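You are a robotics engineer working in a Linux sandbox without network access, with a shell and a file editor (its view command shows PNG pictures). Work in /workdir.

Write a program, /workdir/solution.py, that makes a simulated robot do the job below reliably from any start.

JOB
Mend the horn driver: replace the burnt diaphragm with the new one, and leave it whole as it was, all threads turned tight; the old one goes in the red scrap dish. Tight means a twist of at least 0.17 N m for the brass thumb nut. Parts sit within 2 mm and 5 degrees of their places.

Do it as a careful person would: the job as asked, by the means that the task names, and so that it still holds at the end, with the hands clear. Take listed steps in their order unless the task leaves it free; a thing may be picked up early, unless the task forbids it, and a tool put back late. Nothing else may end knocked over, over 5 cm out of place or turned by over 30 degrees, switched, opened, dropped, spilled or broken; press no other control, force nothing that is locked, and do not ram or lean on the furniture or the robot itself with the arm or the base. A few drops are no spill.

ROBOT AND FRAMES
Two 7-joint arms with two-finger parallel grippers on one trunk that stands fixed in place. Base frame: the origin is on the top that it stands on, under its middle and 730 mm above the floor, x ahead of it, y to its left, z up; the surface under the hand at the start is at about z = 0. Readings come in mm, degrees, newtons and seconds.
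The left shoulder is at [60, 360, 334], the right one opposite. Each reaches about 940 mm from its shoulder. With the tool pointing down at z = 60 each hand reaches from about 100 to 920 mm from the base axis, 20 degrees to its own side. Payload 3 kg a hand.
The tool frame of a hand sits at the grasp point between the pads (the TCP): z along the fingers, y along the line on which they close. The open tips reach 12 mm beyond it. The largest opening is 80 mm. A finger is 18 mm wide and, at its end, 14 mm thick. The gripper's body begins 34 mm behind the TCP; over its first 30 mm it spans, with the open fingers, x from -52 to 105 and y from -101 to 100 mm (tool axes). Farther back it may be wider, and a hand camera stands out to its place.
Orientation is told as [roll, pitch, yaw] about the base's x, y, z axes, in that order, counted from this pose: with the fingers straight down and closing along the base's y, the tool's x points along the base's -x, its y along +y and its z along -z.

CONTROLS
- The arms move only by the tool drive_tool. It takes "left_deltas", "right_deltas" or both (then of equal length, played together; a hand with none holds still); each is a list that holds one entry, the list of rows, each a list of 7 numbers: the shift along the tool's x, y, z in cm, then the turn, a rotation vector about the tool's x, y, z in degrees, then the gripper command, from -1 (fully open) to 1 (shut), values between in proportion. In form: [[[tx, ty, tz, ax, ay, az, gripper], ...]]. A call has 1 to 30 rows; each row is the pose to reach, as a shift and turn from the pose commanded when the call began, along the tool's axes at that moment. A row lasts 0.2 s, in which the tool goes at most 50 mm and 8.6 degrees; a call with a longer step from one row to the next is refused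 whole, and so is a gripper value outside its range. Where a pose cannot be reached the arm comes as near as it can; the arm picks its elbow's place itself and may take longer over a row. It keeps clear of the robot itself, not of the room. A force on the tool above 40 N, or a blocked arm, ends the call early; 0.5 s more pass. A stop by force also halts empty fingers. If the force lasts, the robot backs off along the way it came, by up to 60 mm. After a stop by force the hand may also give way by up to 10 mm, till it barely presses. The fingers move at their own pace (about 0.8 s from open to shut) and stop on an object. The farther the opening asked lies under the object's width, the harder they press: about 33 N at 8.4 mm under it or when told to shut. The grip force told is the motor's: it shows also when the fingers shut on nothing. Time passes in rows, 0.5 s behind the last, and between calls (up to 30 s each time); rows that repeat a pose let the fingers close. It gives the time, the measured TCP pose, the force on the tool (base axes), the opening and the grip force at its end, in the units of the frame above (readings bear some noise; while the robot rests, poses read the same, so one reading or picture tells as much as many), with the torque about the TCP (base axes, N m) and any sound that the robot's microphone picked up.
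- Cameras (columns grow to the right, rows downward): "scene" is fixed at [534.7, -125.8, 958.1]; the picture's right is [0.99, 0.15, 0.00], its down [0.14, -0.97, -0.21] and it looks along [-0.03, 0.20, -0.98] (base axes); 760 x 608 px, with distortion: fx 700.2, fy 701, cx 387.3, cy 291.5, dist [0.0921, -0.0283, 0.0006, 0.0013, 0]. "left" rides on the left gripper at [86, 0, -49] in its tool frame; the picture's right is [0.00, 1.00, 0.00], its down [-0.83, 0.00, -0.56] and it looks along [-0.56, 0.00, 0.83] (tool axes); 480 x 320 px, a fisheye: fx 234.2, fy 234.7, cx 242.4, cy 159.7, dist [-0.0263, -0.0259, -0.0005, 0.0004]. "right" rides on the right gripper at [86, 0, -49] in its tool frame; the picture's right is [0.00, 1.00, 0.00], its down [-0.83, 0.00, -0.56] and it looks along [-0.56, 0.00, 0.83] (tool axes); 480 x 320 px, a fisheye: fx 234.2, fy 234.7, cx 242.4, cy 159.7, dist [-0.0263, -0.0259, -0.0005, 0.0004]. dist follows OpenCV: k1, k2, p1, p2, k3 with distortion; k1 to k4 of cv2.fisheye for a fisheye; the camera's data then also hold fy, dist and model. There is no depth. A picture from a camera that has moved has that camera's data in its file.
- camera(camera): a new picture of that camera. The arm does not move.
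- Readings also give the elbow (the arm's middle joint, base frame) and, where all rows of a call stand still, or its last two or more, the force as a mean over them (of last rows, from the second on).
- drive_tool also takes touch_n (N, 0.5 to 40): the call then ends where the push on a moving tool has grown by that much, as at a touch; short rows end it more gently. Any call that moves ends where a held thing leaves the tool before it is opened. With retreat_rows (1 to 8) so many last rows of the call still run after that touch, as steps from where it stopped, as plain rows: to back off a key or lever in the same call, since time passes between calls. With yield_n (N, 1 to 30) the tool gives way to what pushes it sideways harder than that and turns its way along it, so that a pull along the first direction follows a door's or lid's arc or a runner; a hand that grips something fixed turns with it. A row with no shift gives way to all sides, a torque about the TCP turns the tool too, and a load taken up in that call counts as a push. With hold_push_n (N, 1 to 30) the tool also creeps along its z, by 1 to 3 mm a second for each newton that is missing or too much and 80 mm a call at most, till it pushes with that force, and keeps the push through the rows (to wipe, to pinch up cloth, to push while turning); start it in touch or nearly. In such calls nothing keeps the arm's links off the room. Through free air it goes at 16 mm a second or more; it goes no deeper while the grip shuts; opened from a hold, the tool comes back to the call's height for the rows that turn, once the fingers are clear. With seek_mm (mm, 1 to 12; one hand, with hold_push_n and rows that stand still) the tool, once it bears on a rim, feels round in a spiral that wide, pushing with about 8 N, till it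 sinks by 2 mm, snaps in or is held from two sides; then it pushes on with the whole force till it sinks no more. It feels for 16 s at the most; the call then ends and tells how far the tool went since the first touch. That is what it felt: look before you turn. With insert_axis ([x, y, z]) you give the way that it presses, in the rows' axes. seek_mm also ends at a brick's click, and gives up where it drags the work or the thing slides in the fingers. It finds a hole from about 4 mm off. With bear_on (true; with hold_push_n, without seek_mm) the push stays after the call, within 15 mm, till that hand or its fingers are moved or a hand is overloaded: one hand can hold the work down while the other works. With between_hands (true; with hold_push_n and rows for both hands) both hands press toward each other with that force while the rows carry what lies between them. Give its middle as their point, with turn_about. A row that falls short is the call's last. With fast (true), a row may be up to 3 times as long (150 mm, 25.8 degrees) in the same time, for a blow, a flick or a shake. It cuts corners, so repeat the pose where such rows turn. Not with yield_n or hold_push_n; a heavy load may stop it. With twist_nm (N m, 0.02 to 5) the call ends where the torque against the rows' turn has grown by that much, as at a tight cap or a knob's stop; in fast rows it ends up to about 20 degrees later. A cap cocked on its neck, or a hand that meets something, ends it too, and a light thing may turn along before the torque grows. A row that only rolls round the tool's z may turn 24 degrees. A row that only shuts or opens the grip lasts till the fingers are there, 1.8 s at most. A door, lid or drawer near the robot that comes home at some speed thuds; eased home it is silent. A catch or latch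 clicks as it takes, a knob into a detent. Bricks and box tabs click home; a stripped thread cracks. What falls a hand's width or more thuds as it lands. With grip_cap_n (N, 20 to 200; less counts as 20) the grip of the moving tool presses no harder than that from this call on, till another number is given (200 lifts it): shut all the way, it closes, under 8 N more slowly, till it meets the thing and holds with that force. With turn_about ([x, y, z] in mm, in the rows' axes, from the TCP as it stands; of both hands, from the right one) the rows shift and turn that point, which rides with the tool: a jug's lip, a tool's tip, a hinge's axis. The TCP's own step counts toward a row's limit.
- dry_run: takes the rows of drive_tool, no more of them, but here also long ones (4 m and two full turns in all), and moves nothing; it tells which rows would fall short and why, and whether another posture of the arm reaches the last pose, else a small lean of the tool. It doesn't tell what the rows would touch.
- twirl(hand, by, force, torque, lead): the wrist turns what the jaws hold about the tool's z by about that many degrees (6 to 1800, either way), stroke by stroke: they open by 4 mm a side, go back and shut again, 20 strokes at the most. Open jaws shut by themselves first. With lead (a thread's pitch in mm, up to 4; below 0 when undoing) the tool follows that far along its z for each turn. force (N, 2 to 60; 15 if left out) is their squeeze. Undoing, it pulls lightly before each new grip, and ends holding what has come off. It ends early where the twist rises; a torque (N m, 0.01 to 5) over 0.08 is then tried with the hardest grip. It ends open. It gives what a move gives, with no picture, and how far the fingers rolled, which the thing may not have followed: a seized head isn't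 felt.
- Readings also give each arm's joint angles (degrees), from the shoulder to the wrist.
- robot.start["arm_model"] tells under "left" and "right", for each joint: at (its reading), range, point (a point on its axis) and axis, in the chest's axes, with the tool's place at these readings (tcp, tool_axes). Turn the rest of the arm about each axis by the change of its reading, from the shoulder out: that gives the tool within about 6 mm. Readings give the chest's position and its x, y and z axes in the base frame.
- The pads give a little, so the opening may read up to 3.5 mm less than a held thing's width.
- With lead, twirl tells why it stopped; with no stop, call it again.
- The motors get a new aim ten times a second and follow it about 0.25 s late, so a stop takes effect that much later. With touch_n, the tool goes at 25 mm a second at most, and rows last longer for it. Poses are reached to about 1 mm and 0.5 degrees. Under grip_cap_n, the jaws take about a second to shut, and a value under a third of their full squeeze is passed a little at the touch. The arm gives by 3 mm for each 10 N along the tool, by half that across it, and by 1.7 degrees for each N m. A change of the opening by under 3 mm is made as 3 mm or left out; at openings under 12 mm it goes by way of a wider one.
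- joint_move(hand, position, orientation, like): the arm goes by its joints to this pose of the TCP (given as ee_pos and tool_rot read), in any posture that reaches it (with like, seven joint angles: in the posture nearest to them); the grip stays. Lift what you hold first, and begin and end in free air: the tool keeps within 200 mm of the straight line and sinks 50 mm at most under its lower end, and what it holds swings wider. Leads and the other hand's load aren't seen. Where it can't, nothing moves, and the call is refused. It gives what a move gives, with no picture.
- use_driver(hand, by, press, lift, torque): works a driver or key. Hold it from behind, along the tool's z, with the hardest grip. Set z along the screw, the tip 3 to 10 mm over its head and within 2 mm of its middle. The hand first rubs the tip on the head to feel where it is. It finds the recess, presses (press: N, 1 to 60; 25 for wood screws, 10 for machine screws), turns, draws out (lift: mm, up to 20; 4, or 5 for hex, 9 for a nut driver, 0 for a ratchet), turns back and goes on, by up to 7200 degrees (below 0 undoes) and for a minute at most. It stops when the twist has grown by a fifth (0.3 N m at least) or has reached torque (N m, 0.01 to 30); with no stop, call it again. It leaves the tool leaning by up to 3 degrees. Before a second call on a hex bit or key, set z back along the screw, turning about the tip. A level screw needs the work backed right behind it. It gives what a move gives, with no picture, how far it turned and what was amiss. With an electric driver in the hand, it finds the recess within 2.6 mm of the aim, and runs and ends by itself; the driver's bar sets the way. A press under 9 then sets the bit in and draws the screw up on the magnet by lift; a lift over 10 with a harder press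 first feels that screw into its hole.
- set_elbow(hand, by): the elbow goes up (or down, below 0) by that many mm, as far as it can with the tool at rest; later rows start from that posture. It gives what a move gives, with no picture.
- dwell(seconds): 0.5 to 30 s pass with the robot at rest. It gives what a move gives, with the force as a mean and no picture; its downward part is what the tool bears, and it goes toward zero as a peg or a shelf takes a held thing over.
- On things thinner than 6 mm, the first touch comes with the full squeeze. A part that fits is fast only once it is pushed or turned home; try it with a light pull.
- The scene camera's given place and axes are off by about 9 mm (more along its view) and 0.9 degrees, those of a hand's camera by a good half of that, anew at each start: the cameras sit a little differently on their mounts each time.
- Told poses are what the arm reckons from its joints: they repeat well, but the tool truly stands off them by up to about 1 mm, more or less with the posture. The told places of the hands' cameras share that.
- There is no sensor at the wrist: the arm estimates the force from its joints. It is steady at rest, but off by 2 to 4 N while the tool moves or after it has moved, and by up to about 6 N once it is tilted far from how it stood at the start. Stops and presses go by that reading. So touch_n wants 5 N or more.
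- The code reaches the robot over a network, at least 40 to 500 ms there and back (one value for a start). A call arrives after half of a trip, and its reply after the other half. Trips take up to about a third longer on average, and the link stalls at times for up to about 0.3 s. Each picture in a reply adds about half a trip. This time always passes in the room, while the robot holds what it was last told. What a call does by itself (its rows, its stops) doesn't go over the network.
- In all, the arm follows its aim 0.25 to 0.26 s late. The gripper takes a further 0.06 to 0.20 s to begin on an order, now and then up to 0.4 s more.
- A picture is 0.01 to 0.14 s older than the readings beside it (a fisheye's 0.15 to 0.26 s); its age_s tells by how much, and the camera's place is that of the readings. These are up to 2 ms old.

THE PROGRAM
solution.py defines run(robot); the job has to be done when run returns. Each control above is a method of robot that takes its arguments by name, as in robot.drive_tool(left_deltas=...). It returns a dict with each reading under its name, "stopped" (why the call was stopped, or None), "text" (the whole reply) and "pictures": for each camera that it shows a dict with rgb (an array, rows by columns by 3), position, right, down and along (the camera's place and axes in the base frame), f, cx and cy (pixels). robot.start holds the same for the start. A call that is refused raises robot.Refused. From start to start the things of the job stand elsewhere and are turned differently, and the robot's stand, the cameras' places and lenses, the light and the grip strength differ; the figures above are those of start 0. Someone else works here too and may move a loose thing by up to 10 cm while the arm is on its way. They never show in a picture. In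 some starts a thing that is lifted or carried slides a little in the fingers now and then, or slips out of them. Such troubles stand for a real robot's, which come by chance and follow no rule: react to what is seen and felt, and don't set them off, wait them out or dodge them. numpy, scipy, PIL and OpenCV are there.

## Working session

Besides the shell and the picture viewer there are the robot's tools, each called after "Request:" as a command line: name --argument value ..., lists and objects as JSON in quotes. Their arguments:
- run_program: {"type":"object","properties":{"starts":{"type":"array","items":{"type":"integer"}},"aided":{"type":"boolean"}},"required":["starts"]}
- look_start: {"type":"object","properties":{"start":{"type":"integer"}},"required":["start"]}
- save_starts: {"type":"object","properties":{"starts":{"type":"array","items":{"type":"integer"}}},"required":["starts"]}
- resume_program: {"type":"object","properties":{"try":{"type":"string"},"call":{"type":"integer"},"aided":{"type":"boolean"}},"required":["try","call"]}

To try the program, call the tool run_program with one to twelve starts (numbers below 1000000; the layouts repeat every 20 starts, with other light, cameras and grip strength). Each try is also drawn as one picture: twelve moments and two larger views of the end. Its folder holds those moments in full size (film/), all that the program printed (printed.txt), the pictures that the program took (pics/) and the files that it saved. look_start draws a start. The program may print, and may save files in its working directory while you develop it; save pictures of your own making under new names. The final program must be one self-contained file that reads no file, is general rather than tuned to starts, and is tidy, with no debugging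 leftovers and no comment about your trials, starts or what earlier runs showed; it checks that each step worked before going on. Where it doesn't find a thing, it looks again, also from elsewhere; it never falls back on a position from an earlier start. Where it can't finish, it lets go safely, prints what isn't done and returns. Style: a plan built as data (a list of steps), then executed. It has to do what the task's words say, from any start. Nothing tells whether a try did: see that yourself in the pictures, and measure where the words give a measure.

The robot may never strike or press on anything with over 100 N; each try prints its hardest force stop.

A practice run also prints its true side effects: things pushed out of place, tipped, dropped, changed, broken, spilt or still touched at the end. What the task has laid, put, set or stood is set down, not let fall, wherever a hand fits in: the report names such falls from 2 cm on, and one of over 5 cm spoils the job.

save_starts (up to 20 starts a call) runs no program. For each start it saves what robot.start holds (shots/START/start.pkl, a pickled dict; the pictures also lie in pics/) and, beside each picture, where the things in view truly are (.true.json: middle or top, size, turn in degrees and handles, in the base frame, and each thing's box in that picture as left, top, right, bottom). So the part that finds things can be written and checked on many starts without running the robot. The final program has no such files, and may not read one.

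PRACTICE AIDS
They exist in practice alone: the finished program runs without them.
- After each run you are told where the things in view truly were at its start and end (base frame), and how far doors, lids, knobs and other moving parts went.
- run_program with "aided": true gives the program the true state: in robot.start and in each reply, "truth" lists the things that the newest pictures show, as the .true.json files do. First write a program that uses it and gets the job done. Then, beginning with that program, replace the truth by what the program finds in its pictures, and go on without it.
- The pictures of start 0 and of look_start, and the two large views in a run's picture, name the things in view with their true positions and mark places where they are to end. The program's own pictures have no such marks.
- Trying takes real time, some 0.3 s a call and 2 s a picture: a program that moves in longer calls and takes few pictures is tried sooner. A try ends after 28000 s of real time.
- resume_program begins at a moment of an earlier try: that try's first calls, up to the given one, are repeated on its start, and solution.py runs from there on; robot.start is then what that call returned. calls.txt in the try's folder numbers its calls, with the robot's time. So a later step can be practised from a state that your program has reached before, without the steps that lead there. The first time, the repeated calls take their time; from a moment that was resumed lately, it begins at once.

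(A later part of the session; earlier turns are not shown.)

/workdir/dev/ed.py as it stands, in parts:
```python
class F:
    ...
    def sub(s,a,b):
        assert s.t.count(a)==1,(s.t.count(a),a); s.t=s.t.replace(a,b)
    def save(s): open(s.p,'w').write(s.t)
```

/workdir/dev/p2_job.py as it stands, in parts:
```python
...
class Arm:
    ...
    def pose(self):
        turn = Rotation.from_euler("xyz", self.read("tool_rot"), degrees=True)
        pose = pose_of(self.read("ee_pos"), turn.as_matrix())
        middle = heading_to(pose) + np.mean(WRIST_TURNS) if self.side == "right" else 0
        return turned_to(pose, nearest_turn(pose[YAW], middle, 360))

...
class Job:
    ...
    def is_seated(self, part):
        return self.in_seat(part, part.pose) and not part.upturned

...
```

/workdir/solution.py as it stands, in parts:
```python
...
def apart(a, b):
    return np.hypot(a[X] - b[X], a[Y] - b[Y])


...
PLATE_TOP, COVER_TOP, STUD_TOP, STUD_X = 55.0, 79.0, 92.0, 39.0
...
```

```bash
cd /workdir/dev; sed -n 1,470p p2_job.py
```

```text
# ---------------------------------------------------------------- the arms

SHOULDER = (60.0, -360.0)     # the right one
WRIST_TURNS = (-95.0, 185.0)  # the right hand's usable yaws, counted from the arm's heading
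WRIST_Z = 210.0               # the wrist over the grasp point
WRIST_REACH = (345.0, 780.0)  # how near to the shoulder and how far from it the wrist may be
LEFT_REST, RIGHT_REST = (520.0, 480.0, 420.0), (480.0, -480.0, 300.0)
FLAT, STEEP = 6.0, 45.0       # the tilt that counts as none; the most that the hand can follow


def heading_to(place):
    return np.degrees(np.arctan2(place[Y] - SHOULDER[Y], place[X] - SHOULDER[X]))


def usable_yaws(place, wanted, spacing):
    """Yaws so far apart that the wrist can take at the place, nearest to the wanted one first."""
    low, high = heading_to(place) + np.array(WRIST_TURNS)
    yaws = wanted + np.arange(-720, 720, spacing)
    return sorted(yaws[(yaws >= low) & (yaws <= high)], key=lambda yaw: abs(yaw - wanted))


def reach_of(hand):
    return apart(to_base(hand, (0, 0, WRIST_Z)), SHOULDER)


def cramp(hand):
    """How much farther out (or, below 0, in) the wrist would have to be to suit the elbow."""
    return np.clip(reach_of(hand), *WRIST_REACH) - reach_of(hand)


def backbend(hand):
    """About how far a leaning hand tips back past the line of the forearm, with the elbow up."""
    forearm = 0.11 * (reach_of(hand) - WRIST_REACH[0]) + 0.15 * (hand[Z] - 50)
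    lean = np.degrees((apart(hand, SHOULDER) - reach_of(hand)) / WRIST_Z)
    return max(0.0, lean - forearm) if tilt_of(hand) > FLAT else 0.0


def eased(hand):
    """An upright pose of the hand, leant from or to the shoulder where that eases the elbow."""
    heading = np.radians(heading_to(hand))
    lean = np.clip(np.degrees(cramp(hand) / WRIST_Z), -25, 25)
    return np.r_[hand[:4], -lean * np.sin(heading), lean * np.cos(heading)]


def alike(hand, other):
    """Whether two poses of the hand put the fingers in much the same places."""
    turn = axes_of(hand).T @ axes_of(other)
    return apart(hand, other) < 10 and abs(turn[Y, Y]) > 0.9 and turn[Z, Z] > 0.98


def crowding(hand, opening, points):
    """How far the points come into the room that the fingers and the gripper's body need."""
    x, y, z = to_local(hand, points).T
    fingers = np.max([abs(x) - FINGER_HALF, abs(y) - opening / 2 - FINGER_THICK,
                      -TIP_REACH - z], axis=0)
    body = np.max([BODY_X[0] - x, x - BODY_X[1], abs(y) - BODY_HALF, BODY_Z - z], axis=0)
    return max(0.0, 5 - fingers.min(initial=5), 10 - body.min(initial=10))


class Arm:
    """One arm. It keeps the pose last commanded, its aim, since rows count from there."""

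    def __init__(self, robot, side):
        self.robot, self.side, self.reply = robot, side, robot.start
        self.aim, self.asked_opening = self.pose, min(self.read("opening"), 80.0)
        self.easy_posture, self.elbow_out = list(self.read("joint angles")), False

    def read(self, name):
        return self.reply[f"{self.side}_{name}"]

    @property
    def pose(self):
        turn = Rotation.from_euler("xyz", self.read("tool_rot"), degrees=True)
        pose = pose_of(self.read("ee_pos"), turn.as_matrix())
        middle = heading_to(pose) + np.mean(WRIST_TURNS) if self.side == "right" else 0
        return turned_to(pose, nearest_turn(pose[YAW], middle, 360))

    def drive(self, path, **options):
        """Run through (pose, opening) pairs, one a row; tell whether nothing stopped the hand."""
        axes, turn, rows = axes_of(self.aim) @ TOOL_AXES, np.zeros(3), []
        for pose, opening in path:
            short = Rotation.from_matrix(axes.T @ axes_of(pose) @ TOOL_AXES).as_rotvec(degrees=True)
            past_half_turn = np.linalg.norm(short - turn) > 90
            turn = short * (1 - 360 / np.linalg.norm(short)) if past_half_turn else short
            row = np.r_[(pose[:3] - self.aim[:3]) @ axes / 10, turn, 1 - opening / 40]
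            rows.append(row.round(4).tolist())
        self.reply = self.robot.drive_tool(**{f"{self.side}_deltas": [rows]}, **options)
        self.aim, self.asked_opening = path[-1]
        fell_short = apart(self.pose, self.aim) > 2.5
        if self.reply["stopped"] or fell_short or "hold_push_n" in options:
            self.aim = self.pose
        return not self.reply["stopped"]

    def move(self, pose, step=30.0, **options):
        """Go straight to the pose at so many mm a row; tell whether nothing stopped the hand."""
        change = pose - self.aim
        count = max(np.linalg.norm(change[:3]) / step, (abs(change[YAW]) + tilt_of(change)) / 8)
        poses = [*np.linspace(self.aim, pose, int(count) + 2)[1:], pose]
        return all(self.drive([(each, self.asked_opening) for each in poses[k:k + 20]], **options)
                   for k in range(0, len(poses), 20))

    def swing(self, pose):
        """Go through free air by the joints, which leaves the wrist untwisted."""
        angles = Rotation.from_matrix(axes_of(pose)).as_euler("xyz", degrees=True)
        try:
            self.reply = self.robot.joint_move(hand=self.side, position=pose[:3].tolist(),
                                               orientation=angles.tolist(), like=self.easy_posture)
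        except self.robot.Refused:
            self.move(pose)
        self.aim = self.pose
        if np.linalg.norm((self.aim - pose)[:3]) > 10:
            raise Trouble(f"the {self.side} hand did not get where it was sent")

    def suit_elbow(self, pose):
        """Keep the elbow out to the side while the hand tips back, or the wrist would flip."""
        out = backbend(pose) > 0 or (self.elbow_out and tilt_of(self.aim) > FLAT)
        if out != self.elbow_out:
            self.reply = self.robot.set_elbow(hand=self.side, by=-150 if out else 300)
            self.elbow_out = out

    def settle(self, pose):
        """Take out what the hand falls short of the pose by."""
        for _ in range(2):
            if 0.4 < apart(self.pose, pose) < 3:
                self.aim = np.r_[self.pose[:2], self.aim[2:]]
                self.move(pose)

    def jaws(self, opening, **options):
        self.drive([(self.aim, min(opening, 80.0))], **options)

    def seek(self):
        """Feel round for the hole under what the hand bears on, and push it home."""
        self.drive([(self.aim, self.asked_opening)] * 2, hold_push_n=8, seek_mm=4)

    def stroke(self, start, turn, rise, force, pace=23.5):
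        """Open round a nut, wind back to the start yaw, grip with the force and turn it."""
        def rolled(pose, yaw, rise, pace):
            count = int(abs(yaw - pose[YAW]) / pace) + 1
            return np.linspace(pose, shifted(turned_to(pose, yaw), z=rise), count + 1)[1:]

        wide = 2 * NUT.radius + 10
        back = rolled(self.aim, start, 0.0, 23.5)
        forth = rolled(back[-1], start + turn, rise, pace)
        path = [(pose, wide) for pose in (self.aim, *back)]
        path += [(pose, 0.0) for pose in (back[-1], *forth)]
        if not self.drive(path, grip_cap_n=force):
            raise Trouble("the hand was stopped while turning a nut")

    def holds(self, kind):
        width = 2 * kind.radius
        return (width - kind.squash - 5 < self.read("opening") < np.hypot(width, kind.height) + 1
                and self.read("finger_force") > 3)


# ---------------------------------------------------------------- the job

CARRY_Z, SURVEY_Z = 135.0, 290.0
LIGHT_GRIP, HARD_GRIP = 21.0, 38.0
TIGHT_TWIST = 0.22                       # N m, with a margin over the 0.17 asked for
PITCHES = (0, 10, -10, 20, -20, 30, 40)  # the camera leaves little room to pitch the hand back
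# In the driver's frame: places to lay parts down, to pass them on and to search from.
SPARE_PLACES = ((-175, -25), (0, -170), (-100, -170), (100, -170))
MEETING_PLACE = (50, -150, 370)
LOOKOUTS = ((0, 0), (170, -60), (-130, -60), (280, 0))
# Views for calibration: the yaw from the arm's heading, the hand's height, its pitch.
CALIBRATION_VIEWS = ((0, 220, 0), (-90, 160, 0), (0, 140, 0), (0, 150, -20), (90, 150, 0))


@dataclass(eq=False)
class Part:
    name: str
    kind: Kind
    aside: tuple = ()        # where it waits meanwhile, in the driver's frame
    seat_x: float = 0.0      # where it belongs on the line through the studs
    beneath: str = ""        # the part that it could jolt by falling on the driver
    shiny: bool = None       # whether its dome shines, for a diaphragm
    pose: np.ndarray = None  # where it was last seen or put
    fallen: bool = False     # whether it fell there, so that it has to be set down anew
    dropped: bool = False    # whether it was ever dropped or lost, and so may lie any way up
    upturned: bool = False   # whether it lies upside down; the pose then goes by its rim
    tried: tuple = ()        # the grasps tried since it was last held


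class Job:
    """What is known of the bench, and the steps that the plan is made of."""

    def __init__(self, robot):
        self.robot = robot
        self.arm, self.left = Arm(robot, "right"), Arm(robot, "left")
        self.camera, self.scene_camera = Camera(), Camera()
        self.parts = {part.name: part for part in (
            Part("near nut", NUT, (-155, -88), -STUD_X), Part("far nut", NUT, (-113, -92), STUD_X),
            Part("cover", COVER, (-135, 50), beneath="felt pad"),
            Part("felt pad", PAD, (-122, -30)),
            Part("burnt diaphragm", DIAPHRAGM, shiny=False),
            Part("new diaphragm", DIAPHRAGM, shiny=True))}
        self.driver, self.dish, self.tall = None, None, np.zeros((0, 3))
        self.held, self.hold = None, None  # the part in the hand, and its pose in the hand's frame
        self.askew = False                 # whether it was taken at an angle
        self.jolted = False                # whether something has fallen on the driver
        self.clinging = False              # whether a part stayed on a finger when they opened
        self.misses = 0                    # vain searches in a row; each turns and widens the next

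    # ------------------------------------------------------------ moving about

    def move(self, pose, **options):
        arrived = self.arm.move(pose, **options)
        self.check_held()
        return arrived

    def check_held(self):
        if self.held is not None and not self.arm.holds(self.held.kind):
            part, self.held = self.held, None
            part.fallen = part.dropped = True
            part.pose = upright(self.arm.pose, self.driver[Z] + BOARD_TOP, self.arm.pose[YAW])
            self.jolted |= apart(part.pose, self.driver) < 100
            raise Trouble(f"the {part.name} slipped out of the fingers")

    def rise(self):
        if self.arm.aim[Z] < CARRY_Z - 1:
            self.move(raised(self.arm.aim, CARRY_Z), step=15)

    def travel(self, pose):
        """Go to a pose by way of the carrying height."""
        self.rise()
        self.arm.suit_elbow(pose)
        arrived = self.move(raised(pose, max(pose[Z], CARRY_Z)))
        if arrived and pose[Z] < CARRY_Z:
            arrived = self.move(pose, step=5, touch_n=10)
        if not arrived or np.linalg.norm((self.arm.pose - pose)[:3]) > 4:
            raise Trouble("the hand did not get where it was sent")

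    def obstacles(self, place, but):
        """The top points of each thing round the place."""
        ground = at_height(grid_around(place, 130, 4), self.driver[Z]).reshape(-1, 3)
        ground[over_board(self.driver, ground), Z] += BOARD_TOP
        base = at_height(grid_around((0, 0), BASE_HALF, 4), BASE_TOP).reshape(-1, 3)
        studs = np.array([(x, 0, z) for x in STUDS for z in (COVER_TOP, STUD_TOP)])
        things = [ground, self.tall, to_base(self.driver, np.r_[base, disc(48, PLATE_TOP)]),
                  to_base(self.driver, studs)]
        if self.dish is not None:
            tray = at_height(grid_around((0, 0), DISH_HALF[Y], 2.5), DISH_RIM).reshape(-1, 3)
            beyond = (np.abs(tray[:, :2]) - DISH_HALF).max(1)
            things.append(to_base(self.dish, tray[(beyond <= 0) & (beyond > -6)]))
        return things + [to_base(part.pose, np.concatenate([
            disc(radius, top) + (x, y, 0) for x, y, radius, _, top in part.kind.solids]))
            for part in self.lying(but)]

    def lying(self, but=None):
        return [part for part in self.parts.values()
                if part.pose is not None and part not in (but, self.held)]

    def roomiest(self, hands, opening, but=None, handicaps=None):
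        """Of some poses for the hand, best liked first, the one that keeps clearest of things."""
        things = self.obstacles(hands[0], but)
        handicaps = handicaps or 0.3 * np.arange(len(hands))
        costs = [sum(crowding(hand, opening, points) ** 2 for points in things)
                 + (cramp(hand) / 6) ** 2 + (backbend(hand) / 6) ** 2 for hand in hands]
        return hands[int(np.argmin(np.add(costs, handicaps)))]

    # ------------------------------------------------------------ looking

    def snap(self):
        picture = self.robot.camera(camera="right")["pictures"]["right"]
        load = None if self.held is None else (self.held.kind, carried(self.arm.pose, self.hold))
        return View(picture, self.camera, self.arm.pose, self.arm.read("opening"), load)

    def look(self, hand):
        self.rise()
        if self.held is None:
            self.arm.asked_opening = 80.0
        self.travel(hand)
        return self.snap()

    def look_before(self, hand):
        """A picture of the place where the hand is to go, from over it."""
        return self.look(eased(shifted(upright(hand, CARRY_Z, hand[YAW]), x=30)))

    def viewing_yaws(self, place, spacing):
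        slant = nearest_turn(70 * self.misses, 0, 180)
        return usable_yaws(place, self.driver[YAW] + slant, spacing)

    def views_of(self, place, height=CARRY_Z):
        """Two pictures of the place from different sides."""
        hands = [eased(shifted(upright(place, height, yaw), x=30))
                 for yaw in self.viewing_yaws(place, 30)]
        last = self.roomiest(hands, 80)
        others = [hand for hand in hands if 45 < abs(hand[YAW] - last[YAW]) < 135]
        first = self.roomiest(sorted(others, key=lambda hand: -hand[YAW]), 80)
        return [self.look(first), self.look(last)]

    def likely_places(self, shape, last):
        """Where a thing may be: where it was, then wherever its colours show from higher up."""
        if last is not None:
            yield last
        centre = self.driver if last is None else last
        lookouts = sorted((shifted(self.driver, x, y) for x, y in LOOKOUTS),
                          key=lambda lookout: apart(lookout, centre))
        tried, radius = [], 240 + 30 * self.misses
        for lookout in lookouts:
            for yaw in self.viewing_yaws(lookout, 180):
                view = self.look(eased(upright(lookout, 230, yaw)))
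                found = spots([view], shape, lookout, radius, [self.driver[Z] + BOARD_TOP])
                for spot in sorted(found, key=lambda spot: apart(spot, centre)):
                    hidden = any(apart(spot, top) < 6 and top[Z] > 40 for top in self.tall)
                    new = all(apart(spot, old) > 15 for old in tried)
                    if new and not hidden and abs(cramp(spot)) < 70:
                        tried.append(spot)
                        yield spot

    def search(self, name, shape, last, levels, identify, height=CARRY_Z):
        """The pose of a thing and the pictures that show it; identify fits and judges guesses."""
        for place in self.likely_places(shape, last):
            views = self.views_of(place, height)
            guesses = [place] + spots(views, shape, place, 60, np.add(levels, self.driver[Z]))
            pose = next(identify(views, guesses), None)
            if pose is not None:
                self.misses = 0
                return pose, views
        self.misses += 1
        raise Trouble(f"the {name} was not found")

    def find_driver(self):
        def identify(views, guesses):
            for guess in guesses:
                pose = fit_turn(views, MAGNET, turned_to(guess, self.driver[YAW]), 15, 0)
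                pose = fit(views, MAGNET, raised(pose, self.driver[Z]), (X, Y, YAW), (3, 2))
                if support(views, MAGNET, pose) > SEEN:
                    yield pose

        self.driver, views = self.search("driver", MAGNET, self.driver, [0], identify)
        return views

    def check_driver(self, view):
        """Update the driver's place from the picture; look for it anew if it is not there."""
        pose = fit([view], MAGNET, self.driver, (X, Y, YAW), (3, 2))
        if apart(pose, self.driver) < 1.5 and support([view], MAGNET, pose) > WELL_SEEN:
            self.driver = pose
        else:
            self.find_driver()

    def find_dish(self):
        def identify(views, guesses):
            poses = (dish_pose(view, guess, self.driver[Z])
                     for guess in guesses for view in views[::-1])
            return (pose for pose in poses if pose is not None)

        self.dish, _ = self.search("scrap dish", DISH, self.dish, [0], identify, height=190)

    def find(self, part):
        """Update where the part lies, and give the pictures that show it."""
        shape = part.kind.shape

        def identify(views, guesses):
            if any(apart(guess, self.seat_of(part)) < 12 for guess in guesses):
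                self.driver = fit(views, MAGNET, self.driver, (X, Y, YAW))
                pose = fit_middle(views, shape, self.seat_of(part), 4, 6)
                if (self.in_seat(part, pose) and support(views, shape.core, pose) > SEEN
                        and self.may_be(part, views, pose)):
                    yield self.at_rest(part, views, pose)
            tilts, least = ((25, 55, 85), SEEN) if part.dropped else ((25,), SEEN + 0.1)
            shapes = dict.fromkeys(map(part.kind.lying_shape, (False, part.dropped)))
            best = None
            for guess, lying in product(guesses, shapes):
                pose, share = fit_lying(views, lying, guess, tilts)
                if share > least and self.may_be(part, views, pose):
                    best, least = pose, share
                if least > WELL_SEEN:
                    break
            if best is not None:
                yield self.at_rest(part, views, best)

        try:
            part.pose, views = self.search(part.name, shape, part.pose, range(0, 100, 9), identify)
        except Trouble:
            part.dropped = True
            raise
        return views

    def may_be(self, part, views, pose):
        """Whether a fitted outline has the part's colours and is not that of its like."""
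        shares = [coloured([view], pose, *part.kind.shape.patches[0][:4]) for view in views]
        if not -10 < pose[Z] < 110 or max(shares) < 0.4 or min(shares) < 0.2:
            return False
        if part.shiny is not None:
            return part.shiny == (coloured(views, pose, "scorched", 12, 0, 10) < 0.5)
        return not any(other is not part and other.kind is part.kind
                       and apart(other.pose, pose) < other.kind.radius
                       for other in self.parts.values())

    def at_rest(self, part, views, pose):
        """A fitted pose made exact where the part lies flat, either way up, on something known."""
        steep = tilt_of(pose) > STEEP
        part.upturned = part.dropped and not steep and self.shows_underside(part.kind, views, pose)
        if steep:
            return pose
        levels = self.driver[Z] + np.array([0, BOARD_TOP, DISH_FLOOR, COVER_TOP, part.kind.seat_z])
        levels -= part.upturned * part.kind.boss
        level = levels[np.abs(levels - pose[Z]).argmin()]
        flat = upright(pose, level if abs(level - pose[Z]) < 2 else pose[Z], pose[YAW])
        flat, shape = self.refit(part, views, flat), part.kind.lying_shape(part.upturned)
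        leans = support(views, shape, pose) > support(views, shape, flat) + 0.08
        return pose if leans and tilt_of(pose) > FLAT else flat

    def shows_underside(self, kind, views, pose):
        """Upside down a part is shaded otherwise, or its rim sits lower by its boss."""
        if kind.underside:
            ring, other, least = kind.underside
            return lighter(views, pose, ring, other) > least
        ground = (COVER_TOP if pose[Z] > PLATE_TOP else DISH_FLOOR if self.in_dish(pose)
                  else BOARD_TOP if over_board(self.driver, pose[:3]) else 0)
        return abs(pose[Z] + kind.boss - self.driver[Z] - ground) < kind.boss / 2

    def shape_at(self, part, pose):
        """In the driver only a part's round middle stands out."""
        kind = part.kind
        return kind.shape.core if self.in_seat(part, pose) else kind.lying_shape(part.upturned)

    def refit(self, part, views, pose):
        shape = self.shape_at(part, pose)
        return fit(views, shape, pose, (X, Y, YAW) if shape.period else (X, Y), (3, 2))

    def seat_of(self, part):
        return shifted(self.driver, x=part.seat_x, z=part.kind.seat_z)

    def in_seat(self, part, pose):
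        """Whether the pose is the part's place; a nut may be anywhere on its thread."""
        seat, period = self.seat_of(part), part.kind.shape.period
        lowest = seat[Z] - (THREAD_PITCH * THREAD_TURNS if part.kind is NUT else 0)
        turn = nearest_turn(pose[YAW] - seat[YAW], 0, period) if period else 0
        return (apart(pose, seat) < 1.8 + part.kind.play and lowest - 3 < pose[Z] < seat[Z] + 2
                and tilt_of(pose) < FLAT and abs(turn) < 4)

    def in_dish(self, pose):
        return (self.dish is not None and pose[Z] < DISH_RIM
                and np.all(np.abs(to_local(self.dish, pose[:3])[:2]) < np.array(DISH_HALF) - 15))

    def is_seated(self, part):
        return self.in_seat(part, part.pose) and not part.upturned

    def is_propped(self, part):
        """Whether the part leans, or lies on something other than the bench or the dish."""
        return tilt_of(part.pose) > FLAT or part.pose[Z] > self.driver[Z] + DISH_FLOOR + 2

    def is_wedged(self, part):
        """Whether a fallen part lies so close to the cover that the fingers did not get round."""
        cover = self.parts["cover"]
        return (part.fallen and len(part.tried) > 1 and part is not cover and self.is_seated(cover)
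                and apart(part.pose, cover.pose) < 50 and PLATE_TOP - 5 < part.pose[Z] < COVER_TOP - 5)

    # ------------------------------------------------------------ taking and putting

    def grasps(self, part):
        """Poses of the hand round the part, each with a handicap; square to it is best.

        The tips keep clear of what a rim rests on, lest they catch it while squeezing a soft part.
        """
        kind, pose = part.kind, part.pose
        on_rim = part.upturned or (kind.squash and pose[Z] > DISH_FLOOR + 5)
        z = max(kind.grip_z, kind.boss + TIP_REACH + 2) if on_rim else kind.grip_z
        if kind.shape.period:
            yaws = usable_yaws(pose, nearest_turn(pose[YAW], self.driver[YAW], 180), 180)
        else:
            yaws = usable_yaws(pose, self.driver[YAW], 15)
        pitches = (0,) if self.is_seated(part) else PITCHES if tilt_of(pose) < STEEP else ()
        for rank, yaw in enumerate(yaws):
            for pitch in pitches:
                hand = pitched(shifted(turned_to(pose, yaw), z=z + min(abs(pitch) / 10, 2)), pitch)
```

```bash
cd /workdir/dev; sed -n 470,914p p2_job.py
```

```text
                hand = pitched(shifted(turned_to(pose, yaw), z=z + min(abs(pitch) / 10, 2)), pitch)
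                yield hand, 0.3 * rank + (20 + abs(pitch) / 4 if pitch else 0)
            for share in (0, 0.25, 0.5) if tilt_of(pose) > FLAT else ():
                hand = np.r_[to_base(pose, (0, 0, kind.middle)), yaw, share * pose[4:]]
                roll, pitch = np.radians(seen_from(hand, pose)[4:])
                lift = ((z - kind.middle) * np.cos(pitch) + 3 * abs(np.sin(pitch))
                        - 0.6 * kind.radius * abs(np.sin(roll)))
                yield shifted(hand, z=lift), 35 + (15 * roll) ** 2 + 5 * pitch

    def reach_for(self, part, views):
        """Bring the open fingers round a part that the pictures show, after a closer look."""
        opening = min(2 * part.kind.radius + 16, 80)
        hands, handicaps = zip(*((hand, handicap + 50 * sum(alike(hand, old) for old in part.tried))
                                 for hand, handicap in self.grasps(part)))
        hand = self.roomiest(hands, opening, part, handicaps)
        part.tried += (hand,)
        grasp = seen_from(part.pose, hand)
        self.arm.asked_opening = opening
        self.travel(shifted(hand, z=28))
        view = self.snap()
        if support([view], self.shape_at(part, part.pose), part.pose, 3.0) < SEEN:
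            raise Trouble(f"the {part.name} is no longer where it was")
        part.pose = self.refit(part, [*views, view], part.pose)
        yaw, hand = hand[YAW], carried(part.pose, grasp)
        hand[YAW] = nearest_turn(hand[YAW], yaw, 360)
        self.move(shifted(hand, z=6), step=4, touch_n=8)
        overlap = part.kind.height - part.kind.grip_z + TIP_REACH
        if self.move(hand, step=1.5, touch_n=6):
            self.arm.settle(hand)
        if np.linalg.norm((self.arm.pose - hand)[:3]) > overlap - 5:
            raise Trouble(f"the fingers met something on the way to the {part.name}")

    def note_hold(self, part):
        """The jaws have centred and squared the part along their line; the rest is as seen.

        A part that is pitched more than the hand can make up for is noted as pitched just that
        much: set down on its edge in that way, it topples flat.
        """
        kind, seen = part.kind, seen_from(self.arm.pose, part.pose)
        lean = np.clip(seen[LEAN_Y] if seen[LEAN_Y] < 80 else -90, -max(PITCHES), -min(PITCHES))
        rest = np.radians(seen[LEAN_Y] - lean)
        middle = to_base(seen, (0, 0, kind.middle)) * (1, 0, 1)
        yaw = nearest_turn(seen[YAW], 0, 180) if kind.shape.period else 0.0
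        depth = kind.middle * abs(np.cos(rest)) + kind.radius * abs(np.sin(rest))
        self.held, self.hold = part, shifted(np.r_[middle, yaw, 0, lean], z=-depth)
        self.askew, part.tried = tilt_of(seen) > FLAT, ()

    def take(self, part, views):
        kind = part.kind
        self.reach_for(part, views)
        self.arm.jaws(0, grip_cap_n=LIGHT_GRIP)
        if not self.arm.holds(kind):
            raise Trouble(f"the fingers did not get hold of the {part.name}")
        self.note_hold(part)
        hand = self.arm.aim
        clear = 8 + (kind.entry_z - kind.seat_z if apart(hand, self.driver) < 60 else 0)
        if not self.move(hand + (0, 0, clear, 0, 0, 0), step=3, touch_n=15):
            self.move(hand, step=2, touch_n=10)
            self.held = None
            raise Trouble(f"the {part.name} is stuck")
        self.rise()

    def take_squarely(self, part, views):
        """Take the part straight and the right way up, setting it down in between if need be."""
        for _ in range(4):
            plain = support(views, self.shape_at(part, part.pose), part.pose) > WELL_SEEN
            doubtful = part.fallen and (self.is_propped(part) or not plain)
            self.take(part, views)
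            if self.askew or doubtful:
                self.lay_aside()
            elif part.upturned:
                self.turn_over()
            else:
                return
            views = self.find(part)
        raise Trouble(f"the {part.name} cannot be taken the right way up")

    def hand_for(self, pose):
        """The hand's pose that puts the held part at the pose."""
        axes = axes_of(pose) @ axes_of(self.hold).T
        hand = pose_of(pose[:3] - axes @ self.hold[:3], axes)
        return turned_to(hand, nearest_turn(hand[YAW], pose[YAW], 360))

    def placings(self, pose, spacing):
        """The hand's poses that put the held part there, turned by multiples of the spacing."""
        yaws = usable_yaws(pose, pose[YAW], spacing)
        return [self.hand_for(turned_to(pose, yaw)) for yaw in yaws]

    def measure_slide(self, view):
        """See how far the held part has slid down between the fingers, and allow for it."""
        kind, view.load = self.held.kind, None
        pinch = min(1.0, view.opening / (2 * kind.radius)) if kind.squash else 1.0
        holds = [self.hold - (0, 0, slide, 0, 0, 0) for slide in np.arange(0, 10, 0.5)]
        shares = [support([view], kind.shape, carried(view.hand, hold), 1.0, pinch)
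                  for hold in holds]
        best = int(np.argmax(shares))
        if shares[best] > max(shares[:4]) + 0.15:
            self.hold = holds[best]

    def release(self, pose):
        """Draw the fingers off the part, and feel that it has not stayed on one of them."""
        part, self.held, hand = self.held, None, self.arm.aim
        part.pose, part.fallen, width = pose, False, 2 * part.kind.radius
        self.arm.jaws(width + 12)
        if self.clinging:
            self.move(pitched(hand - (0, 0, 4, 0, 0, 0), 12), step=1, touch_n=25)
        self.move(shifted(hand, z=24), step=8)
        self.arm.jaws(width - 12, grip_cap_n=LIGHT_GRIP)
        self.clinging = self.arm.holds(part.kind)
        if self.clinging:
            self.held = part
            raise Trouble(f"the {part.name} clings to a finger")
        self.rise()

    def set_down(self, hand):
        """Lower the held part till it bears, about where the hand has that pose, and let go."""
        self.travel(hand + (0, 0, 17, 0, 0, 0))
        if self.move(hand - (0, 0, 20, 0, 0, 0), step=1, touch_n=6):
            raise Trouble(f"there is nothing under the {self.held.name}")
        early = self.arm.pose[Z] - hand[Z]
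        if early > 8:
            self.hold[Z] -= early
            raise Trouble(f"the {self.held.name} has slid down or bears on something")
        self.release(carried(hand, self.hold))

    def bare_places(self, places):
        """Those of the places that a look shows to be bare, each with the hand's pose there."""
        kind = self.held.kind
        for x, y in places:
            spot = shifted(self.driver, x, y)
            ground, level = ("wood", BOARD_TOP) if over_board(self.driver, spot[:3]) else ("mat", 0)
            spot[Z] += level
            if all(apart(spot, other.pose) > kind.radius + other.kind.radius + 14
                   for other in self.lying()):
                hands = self.placings(spot, kind.shape.period or 30)
                hand = self.roomiest(hands, 2 * kind.radius + 12)
                view = self.look_before(hand)
                if all(is_bare(view, shifted(spot, x, y), ground, radius + 8)
                       for x, y, radius, _, _ in kind.solids):
                    yield spot, hand
        raise Trouble(f"there is no bare place for the {self.held.name}")

    def lay_aside(self):
        """Set the held part on a bare place of the board, or else of the mat."""
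        places = filter(None, (self.held.aside, *SPARE_PLACES))
        self.set_down(next(self.bare_places(places))[1])

    def turn_over(self):
        """Pass the held part to the left hand, which takes its other side and sets it down."""
        part, left, kind = self.held, self.left, self.held.kind
        spot, _ = next(self.bare_places(SPARE_PLACES))
        meeting = turned_to(shifted(self.driver, *MEETING_PLACE), 0)
        cross, opening = -45 if kind.shape.period else -90, 2 * kind.radius + 16
        self.travel(meeting)
        try:
            self.arm.swing(meeting + (0, 0, 0, -45, 90, 0))
            self.check_held()
            grasp = np.array([0, 0, kind.boss + kind.height - kind.grip_z, cross, 180, 0])
            hand = carried(carried(self.arm.pose, self.hold), grasp)
            near = shifted(hand, z=150)
            left.asked_opening = opening
            left.move(upright(near, LEFT_REST[Z], 0))
            left.swing(near)
            left.move(shifted(hand, z=35))
            left.move(hand, step=3, touch_n=12)
            left.jaws(0, grip_cap_n=LIGHT_GRIP)
            if not left.holds(kind):
                raise Trouble(f"the left hand did not get hold of the {part.name}")
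            self.held, part.pose = None, spot
            self.arm.jaws(opening)
            self.move(shifted(self.arm.aim, z=150), step=15)
            self.arm.swing(upright(RIGHT_REST, RIGHT_REST[Z], 0))
            hand = shifted(turned_to(spot, spot[YAW] + cross), z=kind.grip_z)
            left.swing(raised(hand, SURVEY_Z))
            left.move(shifted(hand, z=40))
            left.move(shifted(hand, z=14), step=5, touch_n=10)
            left.move(shifted(hand, z=-10), step=1, touch_n=6)
        finally:
            left.jaws(opening)
            left.move(shifted(left.aim, z=40), step=8)
            self.rest_left()

    def rest_left(self):
        self.left.move(raised(self.left.aim, LEFT_REST[Z]))
        self.left.move(upright(LEFT_REST, LEFT_REST[Z], 0))

    # ------------------------------------------------------------ the steps

    def survey(self):
        """Move the left arm aside, find the driver, and calibrate the hand's camera on it."""
        self.rest_left()
        self.arm.jaws(80)
        self.move(upright(self.arm.aim, max(self.arm.aim[Z], SURVEY_Z), self.arm.aim[YAW]))
        scene = View(self.robot.camera(camera="scene")["pictures"]["scene"], self.scene_camera)
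        ahead = [upright((x, y), 0, 0) for x, y in ((450, 0), (450, -250), (450, 200), (650, -100))]
        for place in spots([scene], MAGNET, ahead[0], 400, [0]) + ahead:
            view = self.look(upright(place, SURVEY_Z, heading_to(place)))
            pose = self.driver_in(view, place, 220)
            if pose is not None:
                break
        else:
            raise Trouble("the driver was not found")
        views = [self.look(pitched(shifted(upright(pose, z, heading_to(pose) + yaw), x=30), pitch))
                 for yaw, z, pitch in CALIBRATION_VIEWS]
        fits = [(view, self.driver_in(view, pose, 50)) for view in views]
        fits = [(view, own) for view, own in fits if own is not None]
        if len(fits) < 3:
            raise Trouble("the driver could not be made out from enough sides")
        self.driver = calibrate(*zip(*fits))
        if support([view for view, _ in fits], WHOLE_DRIVER, self.driver) < SEEN:
            self.camera.mount = np.zeros(6)
            raise Trouble("the pictures of the driver do not agree")
        self.driver[YAW] = nearest_turn(self.driver[YAW], heading_to(self.driver), 180)
        self.tall = tall_things(views, self.driver)
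        for part in self.parts.values():
            if not part.shiny:
                part.pose = shifted(self.driver, x=part.seat_x,
                                    z=COVER_TOP if part.kind is NUT else part.kind.seat_z)

    def driver_in(self, view, place, radius):
        """The whole driver as one picture shows it near the place, or None."""
        for spot in spots([view], MAGNET, place, radius, [place[Z]]) + [place]:
            pose = fit_turn([view], WHOLE_DRIVER, spot, 25, 15)
            if support([view], WHOLE_DRIVER, pose) > SEEN and abs(pose[Z]) < 30:
                return pose
        return None

    def unscrew(self, nut):
        """Turn the nut off its thread and lift it."""
        views = self.find(nut)
        if not self.is_seated(nut):
            return
        self.reach_for(nut, views)
        start, sweep = heading_to(nut.pose) + WRIST_TURNS[0], np.ptp(WRIST_TURNS)
        top = self.seat_of(nut)[Z] + NUT.grip_z
        needed = int(np.ceil(360 * THREAD_TURNS / sweep))
        for count in range(1, needed + 5):
            rise = np.clip(top - self.arm.aim[Z], 0, THREAD_PITCH * sweep / 360)
            self.arm.stroke(start, sweep, rise, HARD_GRIP if count == 1 else LIGHT_GRIP)
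            if not self.arm.holds(NUT):
                raise Trouble(f"the fingers lost the {nut.name}")
            if count >= needed:
                hand = self.arm.aim
                if self.arm.move(shifted(hand, z=6), step=1, touch_n=8):
                    self.held, self.hold = nut, upright((0, 0), -NUT.grip_z, 0)
                    self.move(shifted(hand, z=16), step=3)
                    return
                self.arm.move(hand)
        raise Trouble(f"the {nut.name} does not come off")

    def park(self, part):
        """Lay the part on the board, and see that nothing has come along under it."""
        if self.held is not part:
            views = self.find(part)
            if self.is_wedged(part):
                return
            self.take(part, views)
        self.lay_aside()
        self.find(part)
        if self.is_propped(part):
            raise Trouble(f"the {part.name} does not lie flat on the bench")

    def gather(self):
        """Park what has fallen and could not be reached till now."""
        for part in self.parts.values():
            if part.fallen:
                self.park(part)

    def scrap(self, part):
        """Lay the part in the scrap dish."""
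        self.find_dish()
        if self.held is not part:
            views = self.find(part)
            if self.in_dish(part.pose) and not part.fallen:
                return
            self.take(part, views)
        middle = shifted(self.dish, z=DISH_FLOOR)
        middle[YAW] = nearest_turn(middle[YAW], self.driver[YAW], 180)
        hand = self.roomiest(self.placings(middle, 30), 2 * part.kind.radius + 12)
        if coloured([self.look_before(hand)], middle, "dish", 0, 0, 36) < 0.7:
            raise Trouble("the scrap dish is no longer where it was")
        self.set_down(hand)
        self.find(part)
        if not self.in_dish(part.pose):
            raise Trouble(f"the {part.name} is not in the dish")

    def seat(self, part):
        """Put the part in its place in the driver."""
        if self.held is not None:
            self.lay_aside()
        if self.jolted and part.beneath:
            if part.fallen:
                self.park(part)
            self.centre(self.parts[part.beneath])
        views = self.find(part)
        if self.is_seated(part) and not part.fallen:
            return
        self.take_squarely(part, views)
        view = self.look_before(self.driver)
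        self.check_driver(view)
        self.measure_slide(view)
        seat = self.seat_of(part)
        hand = self.placings(seat, 180)[0]
        above = hand + (0, 0, part.kind.entry_z - part.kind.seat_z + 4, 0, 0, 0)
        self.travel(above + (0, 0, 8, 0, 0, 0))
        if self.move(above, step=1.5, touch_n=6):
            self.arm.settle(above)
            self.move(hand - (0, 0, 4, 0, 0, 0), step=1.2, touch_n=6)
        if self.arm.pose[Z] > hand[Z] + 1.5:
            self.arm.seek()
            self.check_held()
        if self.arm.pose[Z] > hand[Z] + 2.5:
            raise Trouble(f"the {part.name} does not go into its place")
        self.release(seat)
        self.find(part)
        if not self.is_seated(part):
            raise Trouble(f"the {part.name} does not sit in its place")

    def centre(self, part):
        """Nudge a part that has play into the middle of its seat, by two pinches crosswise."""
        self.seat(part)
        for _ in range(3):
            seat, width = self.seat_of(part), 2 * part.kind.radius
            if apart(part.pose, seat) < 1.1 or not self.is_seated(part):
                break
            for yaw in usable_yaws(seat, seat[YAW] + 45, 90)[:2]:
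                hand = shifted(turned_to(seat, yaw), z=part.kind.grip_z + 1.5)
                self.arm.asked_opening = width + 12
                self.travel(hand)
                self.arm.settle(hand)
                self.arm.jaws(width - 3, grip_cap_n=LIGHT_GRIP)
                self.arm.jaws(width + 12)
            self.find(part)
        if not self.is_seated(part) or apart(part.pose, self.seat_of(part)) > 1.5:
            raise Trouble(f"the {part.name} lies off the middle")
        self.jolted = False

    def tighten(self, nut):
        """Run the nut down its thread, then turn it with a hard grip till it bears the twist."""
        views = self.find(nut)
        if not self.is_seated(nut):
            self.seat(nut)
            views = self.find(nut)
        self.reach_for(nut, views)
        start, sweep = heading_to(nut.pose) + WRIST_TURNS[1], np.ptp(WRIST_TURNS)
        bottom = self.driver[Z] + COVER_TOP + NUT.grip_z
        needed = int(np.ceil(360 * THREAD_TURNS / sweep))
        for count in range(1, needed + 4):
            sink = np.clip(self.arm.aim[Z] - bottom, 0, THREAD_PITCH * sweep / 360)
            self.arm.stroke(start, -sweep, -sink, LIGHT_GRIP)
            if not self.arm.holds(NUT):
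                raise Trouble(f"the fingers lost the {nut.name}")
            if count >= needed and self.bears_twist():
                break
        else:
            raise Trouble(f"the {nut.name} does not get tight")
        nut.pose[Z] = self.driver[Z] + COVER_TOP
        self.find(nut)
        if not self.is_seated(nut) or nut.pose[Z] > self.driver[Z] + COVER_TOP + 2:
            raise Trouble(f"the {nut.name} is not down on the cover")

    def bears_twist(self):
        """Turn the nut hard, then twice measure the twist that falls away as the jaws open."""
        start = heading_to(self.arm.aim) + 30
        self.arm.stroke(start, -45, 0.0, HARD_GRIP, pace=4)
        twists = []
        for count in range(10):
            self.arm.stroke(start - 7 * count, -12, 0.0, HARD_GRIP, pace=3)
            loaded = self.arm.read("torque")[Z]
            self.arm.jaws(2 * NUT.radius + 10)
            twists.append(loaded - self.arm.read("torque")[Z])
            if sum(twist > TIGHT_TWIST for twist in twists) == 2:
                return True
        return False

    def inspect(self, scrap):
        """See that the driver is whole and the scrap still in its dish, and lift the hand clear."""
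        self.scrap(scrap)
        if support(self.find_driver(), WHOLE_DRIVER, self.driver) < SEEN:
            raise Trouble("the driver does not look whole")
        self.travel(upright(self.driver, SURVEY_Z, self.driver[YAW]))

    def recover(self):
        """After trouble: open the fingers unless they carry something, and go up."""
        self.arm.aim = self.arm.pose
        if self.held is None:
            self.arm.jaws(max(self.arm.asked_opening, self.arm.read("opening") + 12))
        self.rise()

    def let_go(self):
        """Leave the hand empty and clear of things."""
        try:
            self.recover()
            if self.held is not None:
                self.lay_aside()
        except (Trouble, self.robot.Refused):
            if self.held is not None:
                self.arm.move(upright(self.arm.aim, 10, self.arm.aim[YAW]), step=2, touch_n=6)
                self.arm.jaws(80)
                self.arm.move(raised(self.arm.aim, CARRY_Z), step=15)


PLAN = (
    (Job.survey,),
    (Job.unscrew, "near nut"), (Job.park, "near nut"),
    (Job.unscrew, "far nut"), (Job.park, "far nut"),
    (Job.park, "cover"), (Job.gather,),
    (Job.park, "felt pad"),
    (Job.scrap, "burnt diaphragm"),
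    (Job.seat, "new diaphragm"),
    (Job.seat, "felt pad"), (Job.centre, "felt pad"),
    (Job.seat, "cover"),
    (Job.seat, "near nut"), (Job.tighten, "near nut"),
    (Job.seat, "far nut"), (Job.tighten, "far nut"),
    (Job.inspect, "burnt diaphragm"),
)
TRIES = 8


def described(step):
    return " ".join((step[0].__name__, *step[1:]))


def carry_out(job, step):
    """Do one step, trying again after trouble; tell whether it got done."""
    action, *names = step
    for attempt in range(TRIES):
        try:
            if attempt:
                job.recover()
            action(job, *(job.parts[name] for name in names))
            return True
        except (Trouble, job.robot.Refused) as trouble:
            print(f"{described(step)}: {trouble}")
    return False


def run(robot):
    job = Job(robot)
    for number, step in enumerate(PLAN):
        if not carry_out(job, step):
            job.let_go()
            print("Not done:", ", ".join(described(rest) for rest in PLAN[number:]))
            return
    print("The horn driver is mended.")
```

```bash
cd /workdir/dev; cat > /tmp/e.py <<'E'
from ed import F
j=F('p2_job.py')
j.sub('''        cover = self.parts["cover"]
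        return (part.fallen and len(part.tried) > 1 and part is not cover and self.is_seated(cover)
                and apart(part.pose, cover.pose) < 50 and PLATE_TOP - 5 < part.pose[Z] < COVER_TOP - 5)
''','''        cover = self.parts["cover"]
        beside = apart(part.pose, cover.pose) < 50 and PLATE_TOP < part.pose[Z] + 5 < COVER_TOP
        return (part.fallen and len(part.tried) > 1 and part is not cover and beside
                and self.is_seated(cover))
''')
j.save()
E
PYTHONPATH=. python3 /tmp/e.py; sed -i 's/\.slant *= *0/.misses=0/' cases.py t43.py t38.py; grep -n slant *.py | grep -v p2_job | grep -v prog; ./build.sh final; awk 'length>100' ../solution.py; timeout 500 python3 mock.py a | tail -20; cat mkexp.py; cat x5.py; ls ../ ; ls ../runs 2>/dev/null | tail -30
```

```text
The horn driver is mended.
clock 801 calls 284 pics 89 {'n0': ([-39.0, -0.0, 79.0], 6.06), 'n1': ([39.0, 0.0, 79.0], 6.06), 'cover': ([0.0, 0.0, 55.0], None), 'pad': ([0.0, 0.0, 63.0], None), 'burnt': ([218.4, -5.2, 13.0], None), 'new': ([0.0, 0.0, 49.0], None)}
real 24.554776191711426
# mkexp.py RUN K scenario.py : solution.py = program + recorder + state of snap K + scenario(job)
import sys,pk,t10,prog as G,numpy as np
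run,k,sc=sys.argv[1],int(sys.argv[2]),sys.argv[3]
S,V=t10.views(run); s=S[k]
tall=G.tall_things([V[i] for i in range(2,7)],s['driver'])
L=lambda p:None if p is None else np.round(p,3).tolist()
src=open('prog.py').read()+open('rec.py').read()+'''
def _restore(robot):
    job=Job(robot); robot.job=job
    job.camera.mount=np.array(%r); job.driver=np.array(%r); job.tall=np.array(%r).reshape(-1,3)
    job.camera.mat=np.array(%r)
    for n,p in %r.items(): job.parts[n].pose=None if p is None else np.array(p)
    return job
'''%(L(s['mount']),L(s['driver']),np.round(tall).tolist(),L(V[k].camera.mat),{n:L(p) for n,p in s['parts'].items()})+open(sc).read()+'''
def run(robot):
    try: scenario(_restore(_Rec(robot)))
    except Exception: _log(_tb.format_exc()); raise
'''
open('../solution.py','w').write(src); print('call of snap',s['call'])
def scenario(job):
    part=job.parts['felt pad']; part.dropped=True
    job.parts['cover'].pose=upright((261,-113),9,45)
    part.pose=upright((332,-111),9,45)
    job.arm.jaws(80)
    job.take(part,job.find(part))
    job.turn_over()
    views=job.find(part)
    job.take(part,views)
    job.turn_over()
    views=job.find(part)
    job.take(part,views)
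    job.lay_aside()
    job.find(part)
    part=job.parts['cover']; part.dropped=True
    job.take(part,job.find(part))
    job.turn_over()
    job.find(part)
    for t in job.robot.truth: _log(t['name'],t.get('centre'),t.get('yaw'),t.get('tilt'))
__pycache__
dev
pics
runs
shots
solution.py
start0
021_start28
021_start29
021_start30
021_start31
022_start27
023_start27
024_start120
024_start121
024_start122
024_start123
024_start124
024_start125
024_start126
024_start127
024_start128
024_start129
024_start130
024_start131
025_start212
025_start213
025_start214
025_start215
025_start216
025_start217
025_start218
025_start219
025_start223
025_start224
025_start226
025_start230
```

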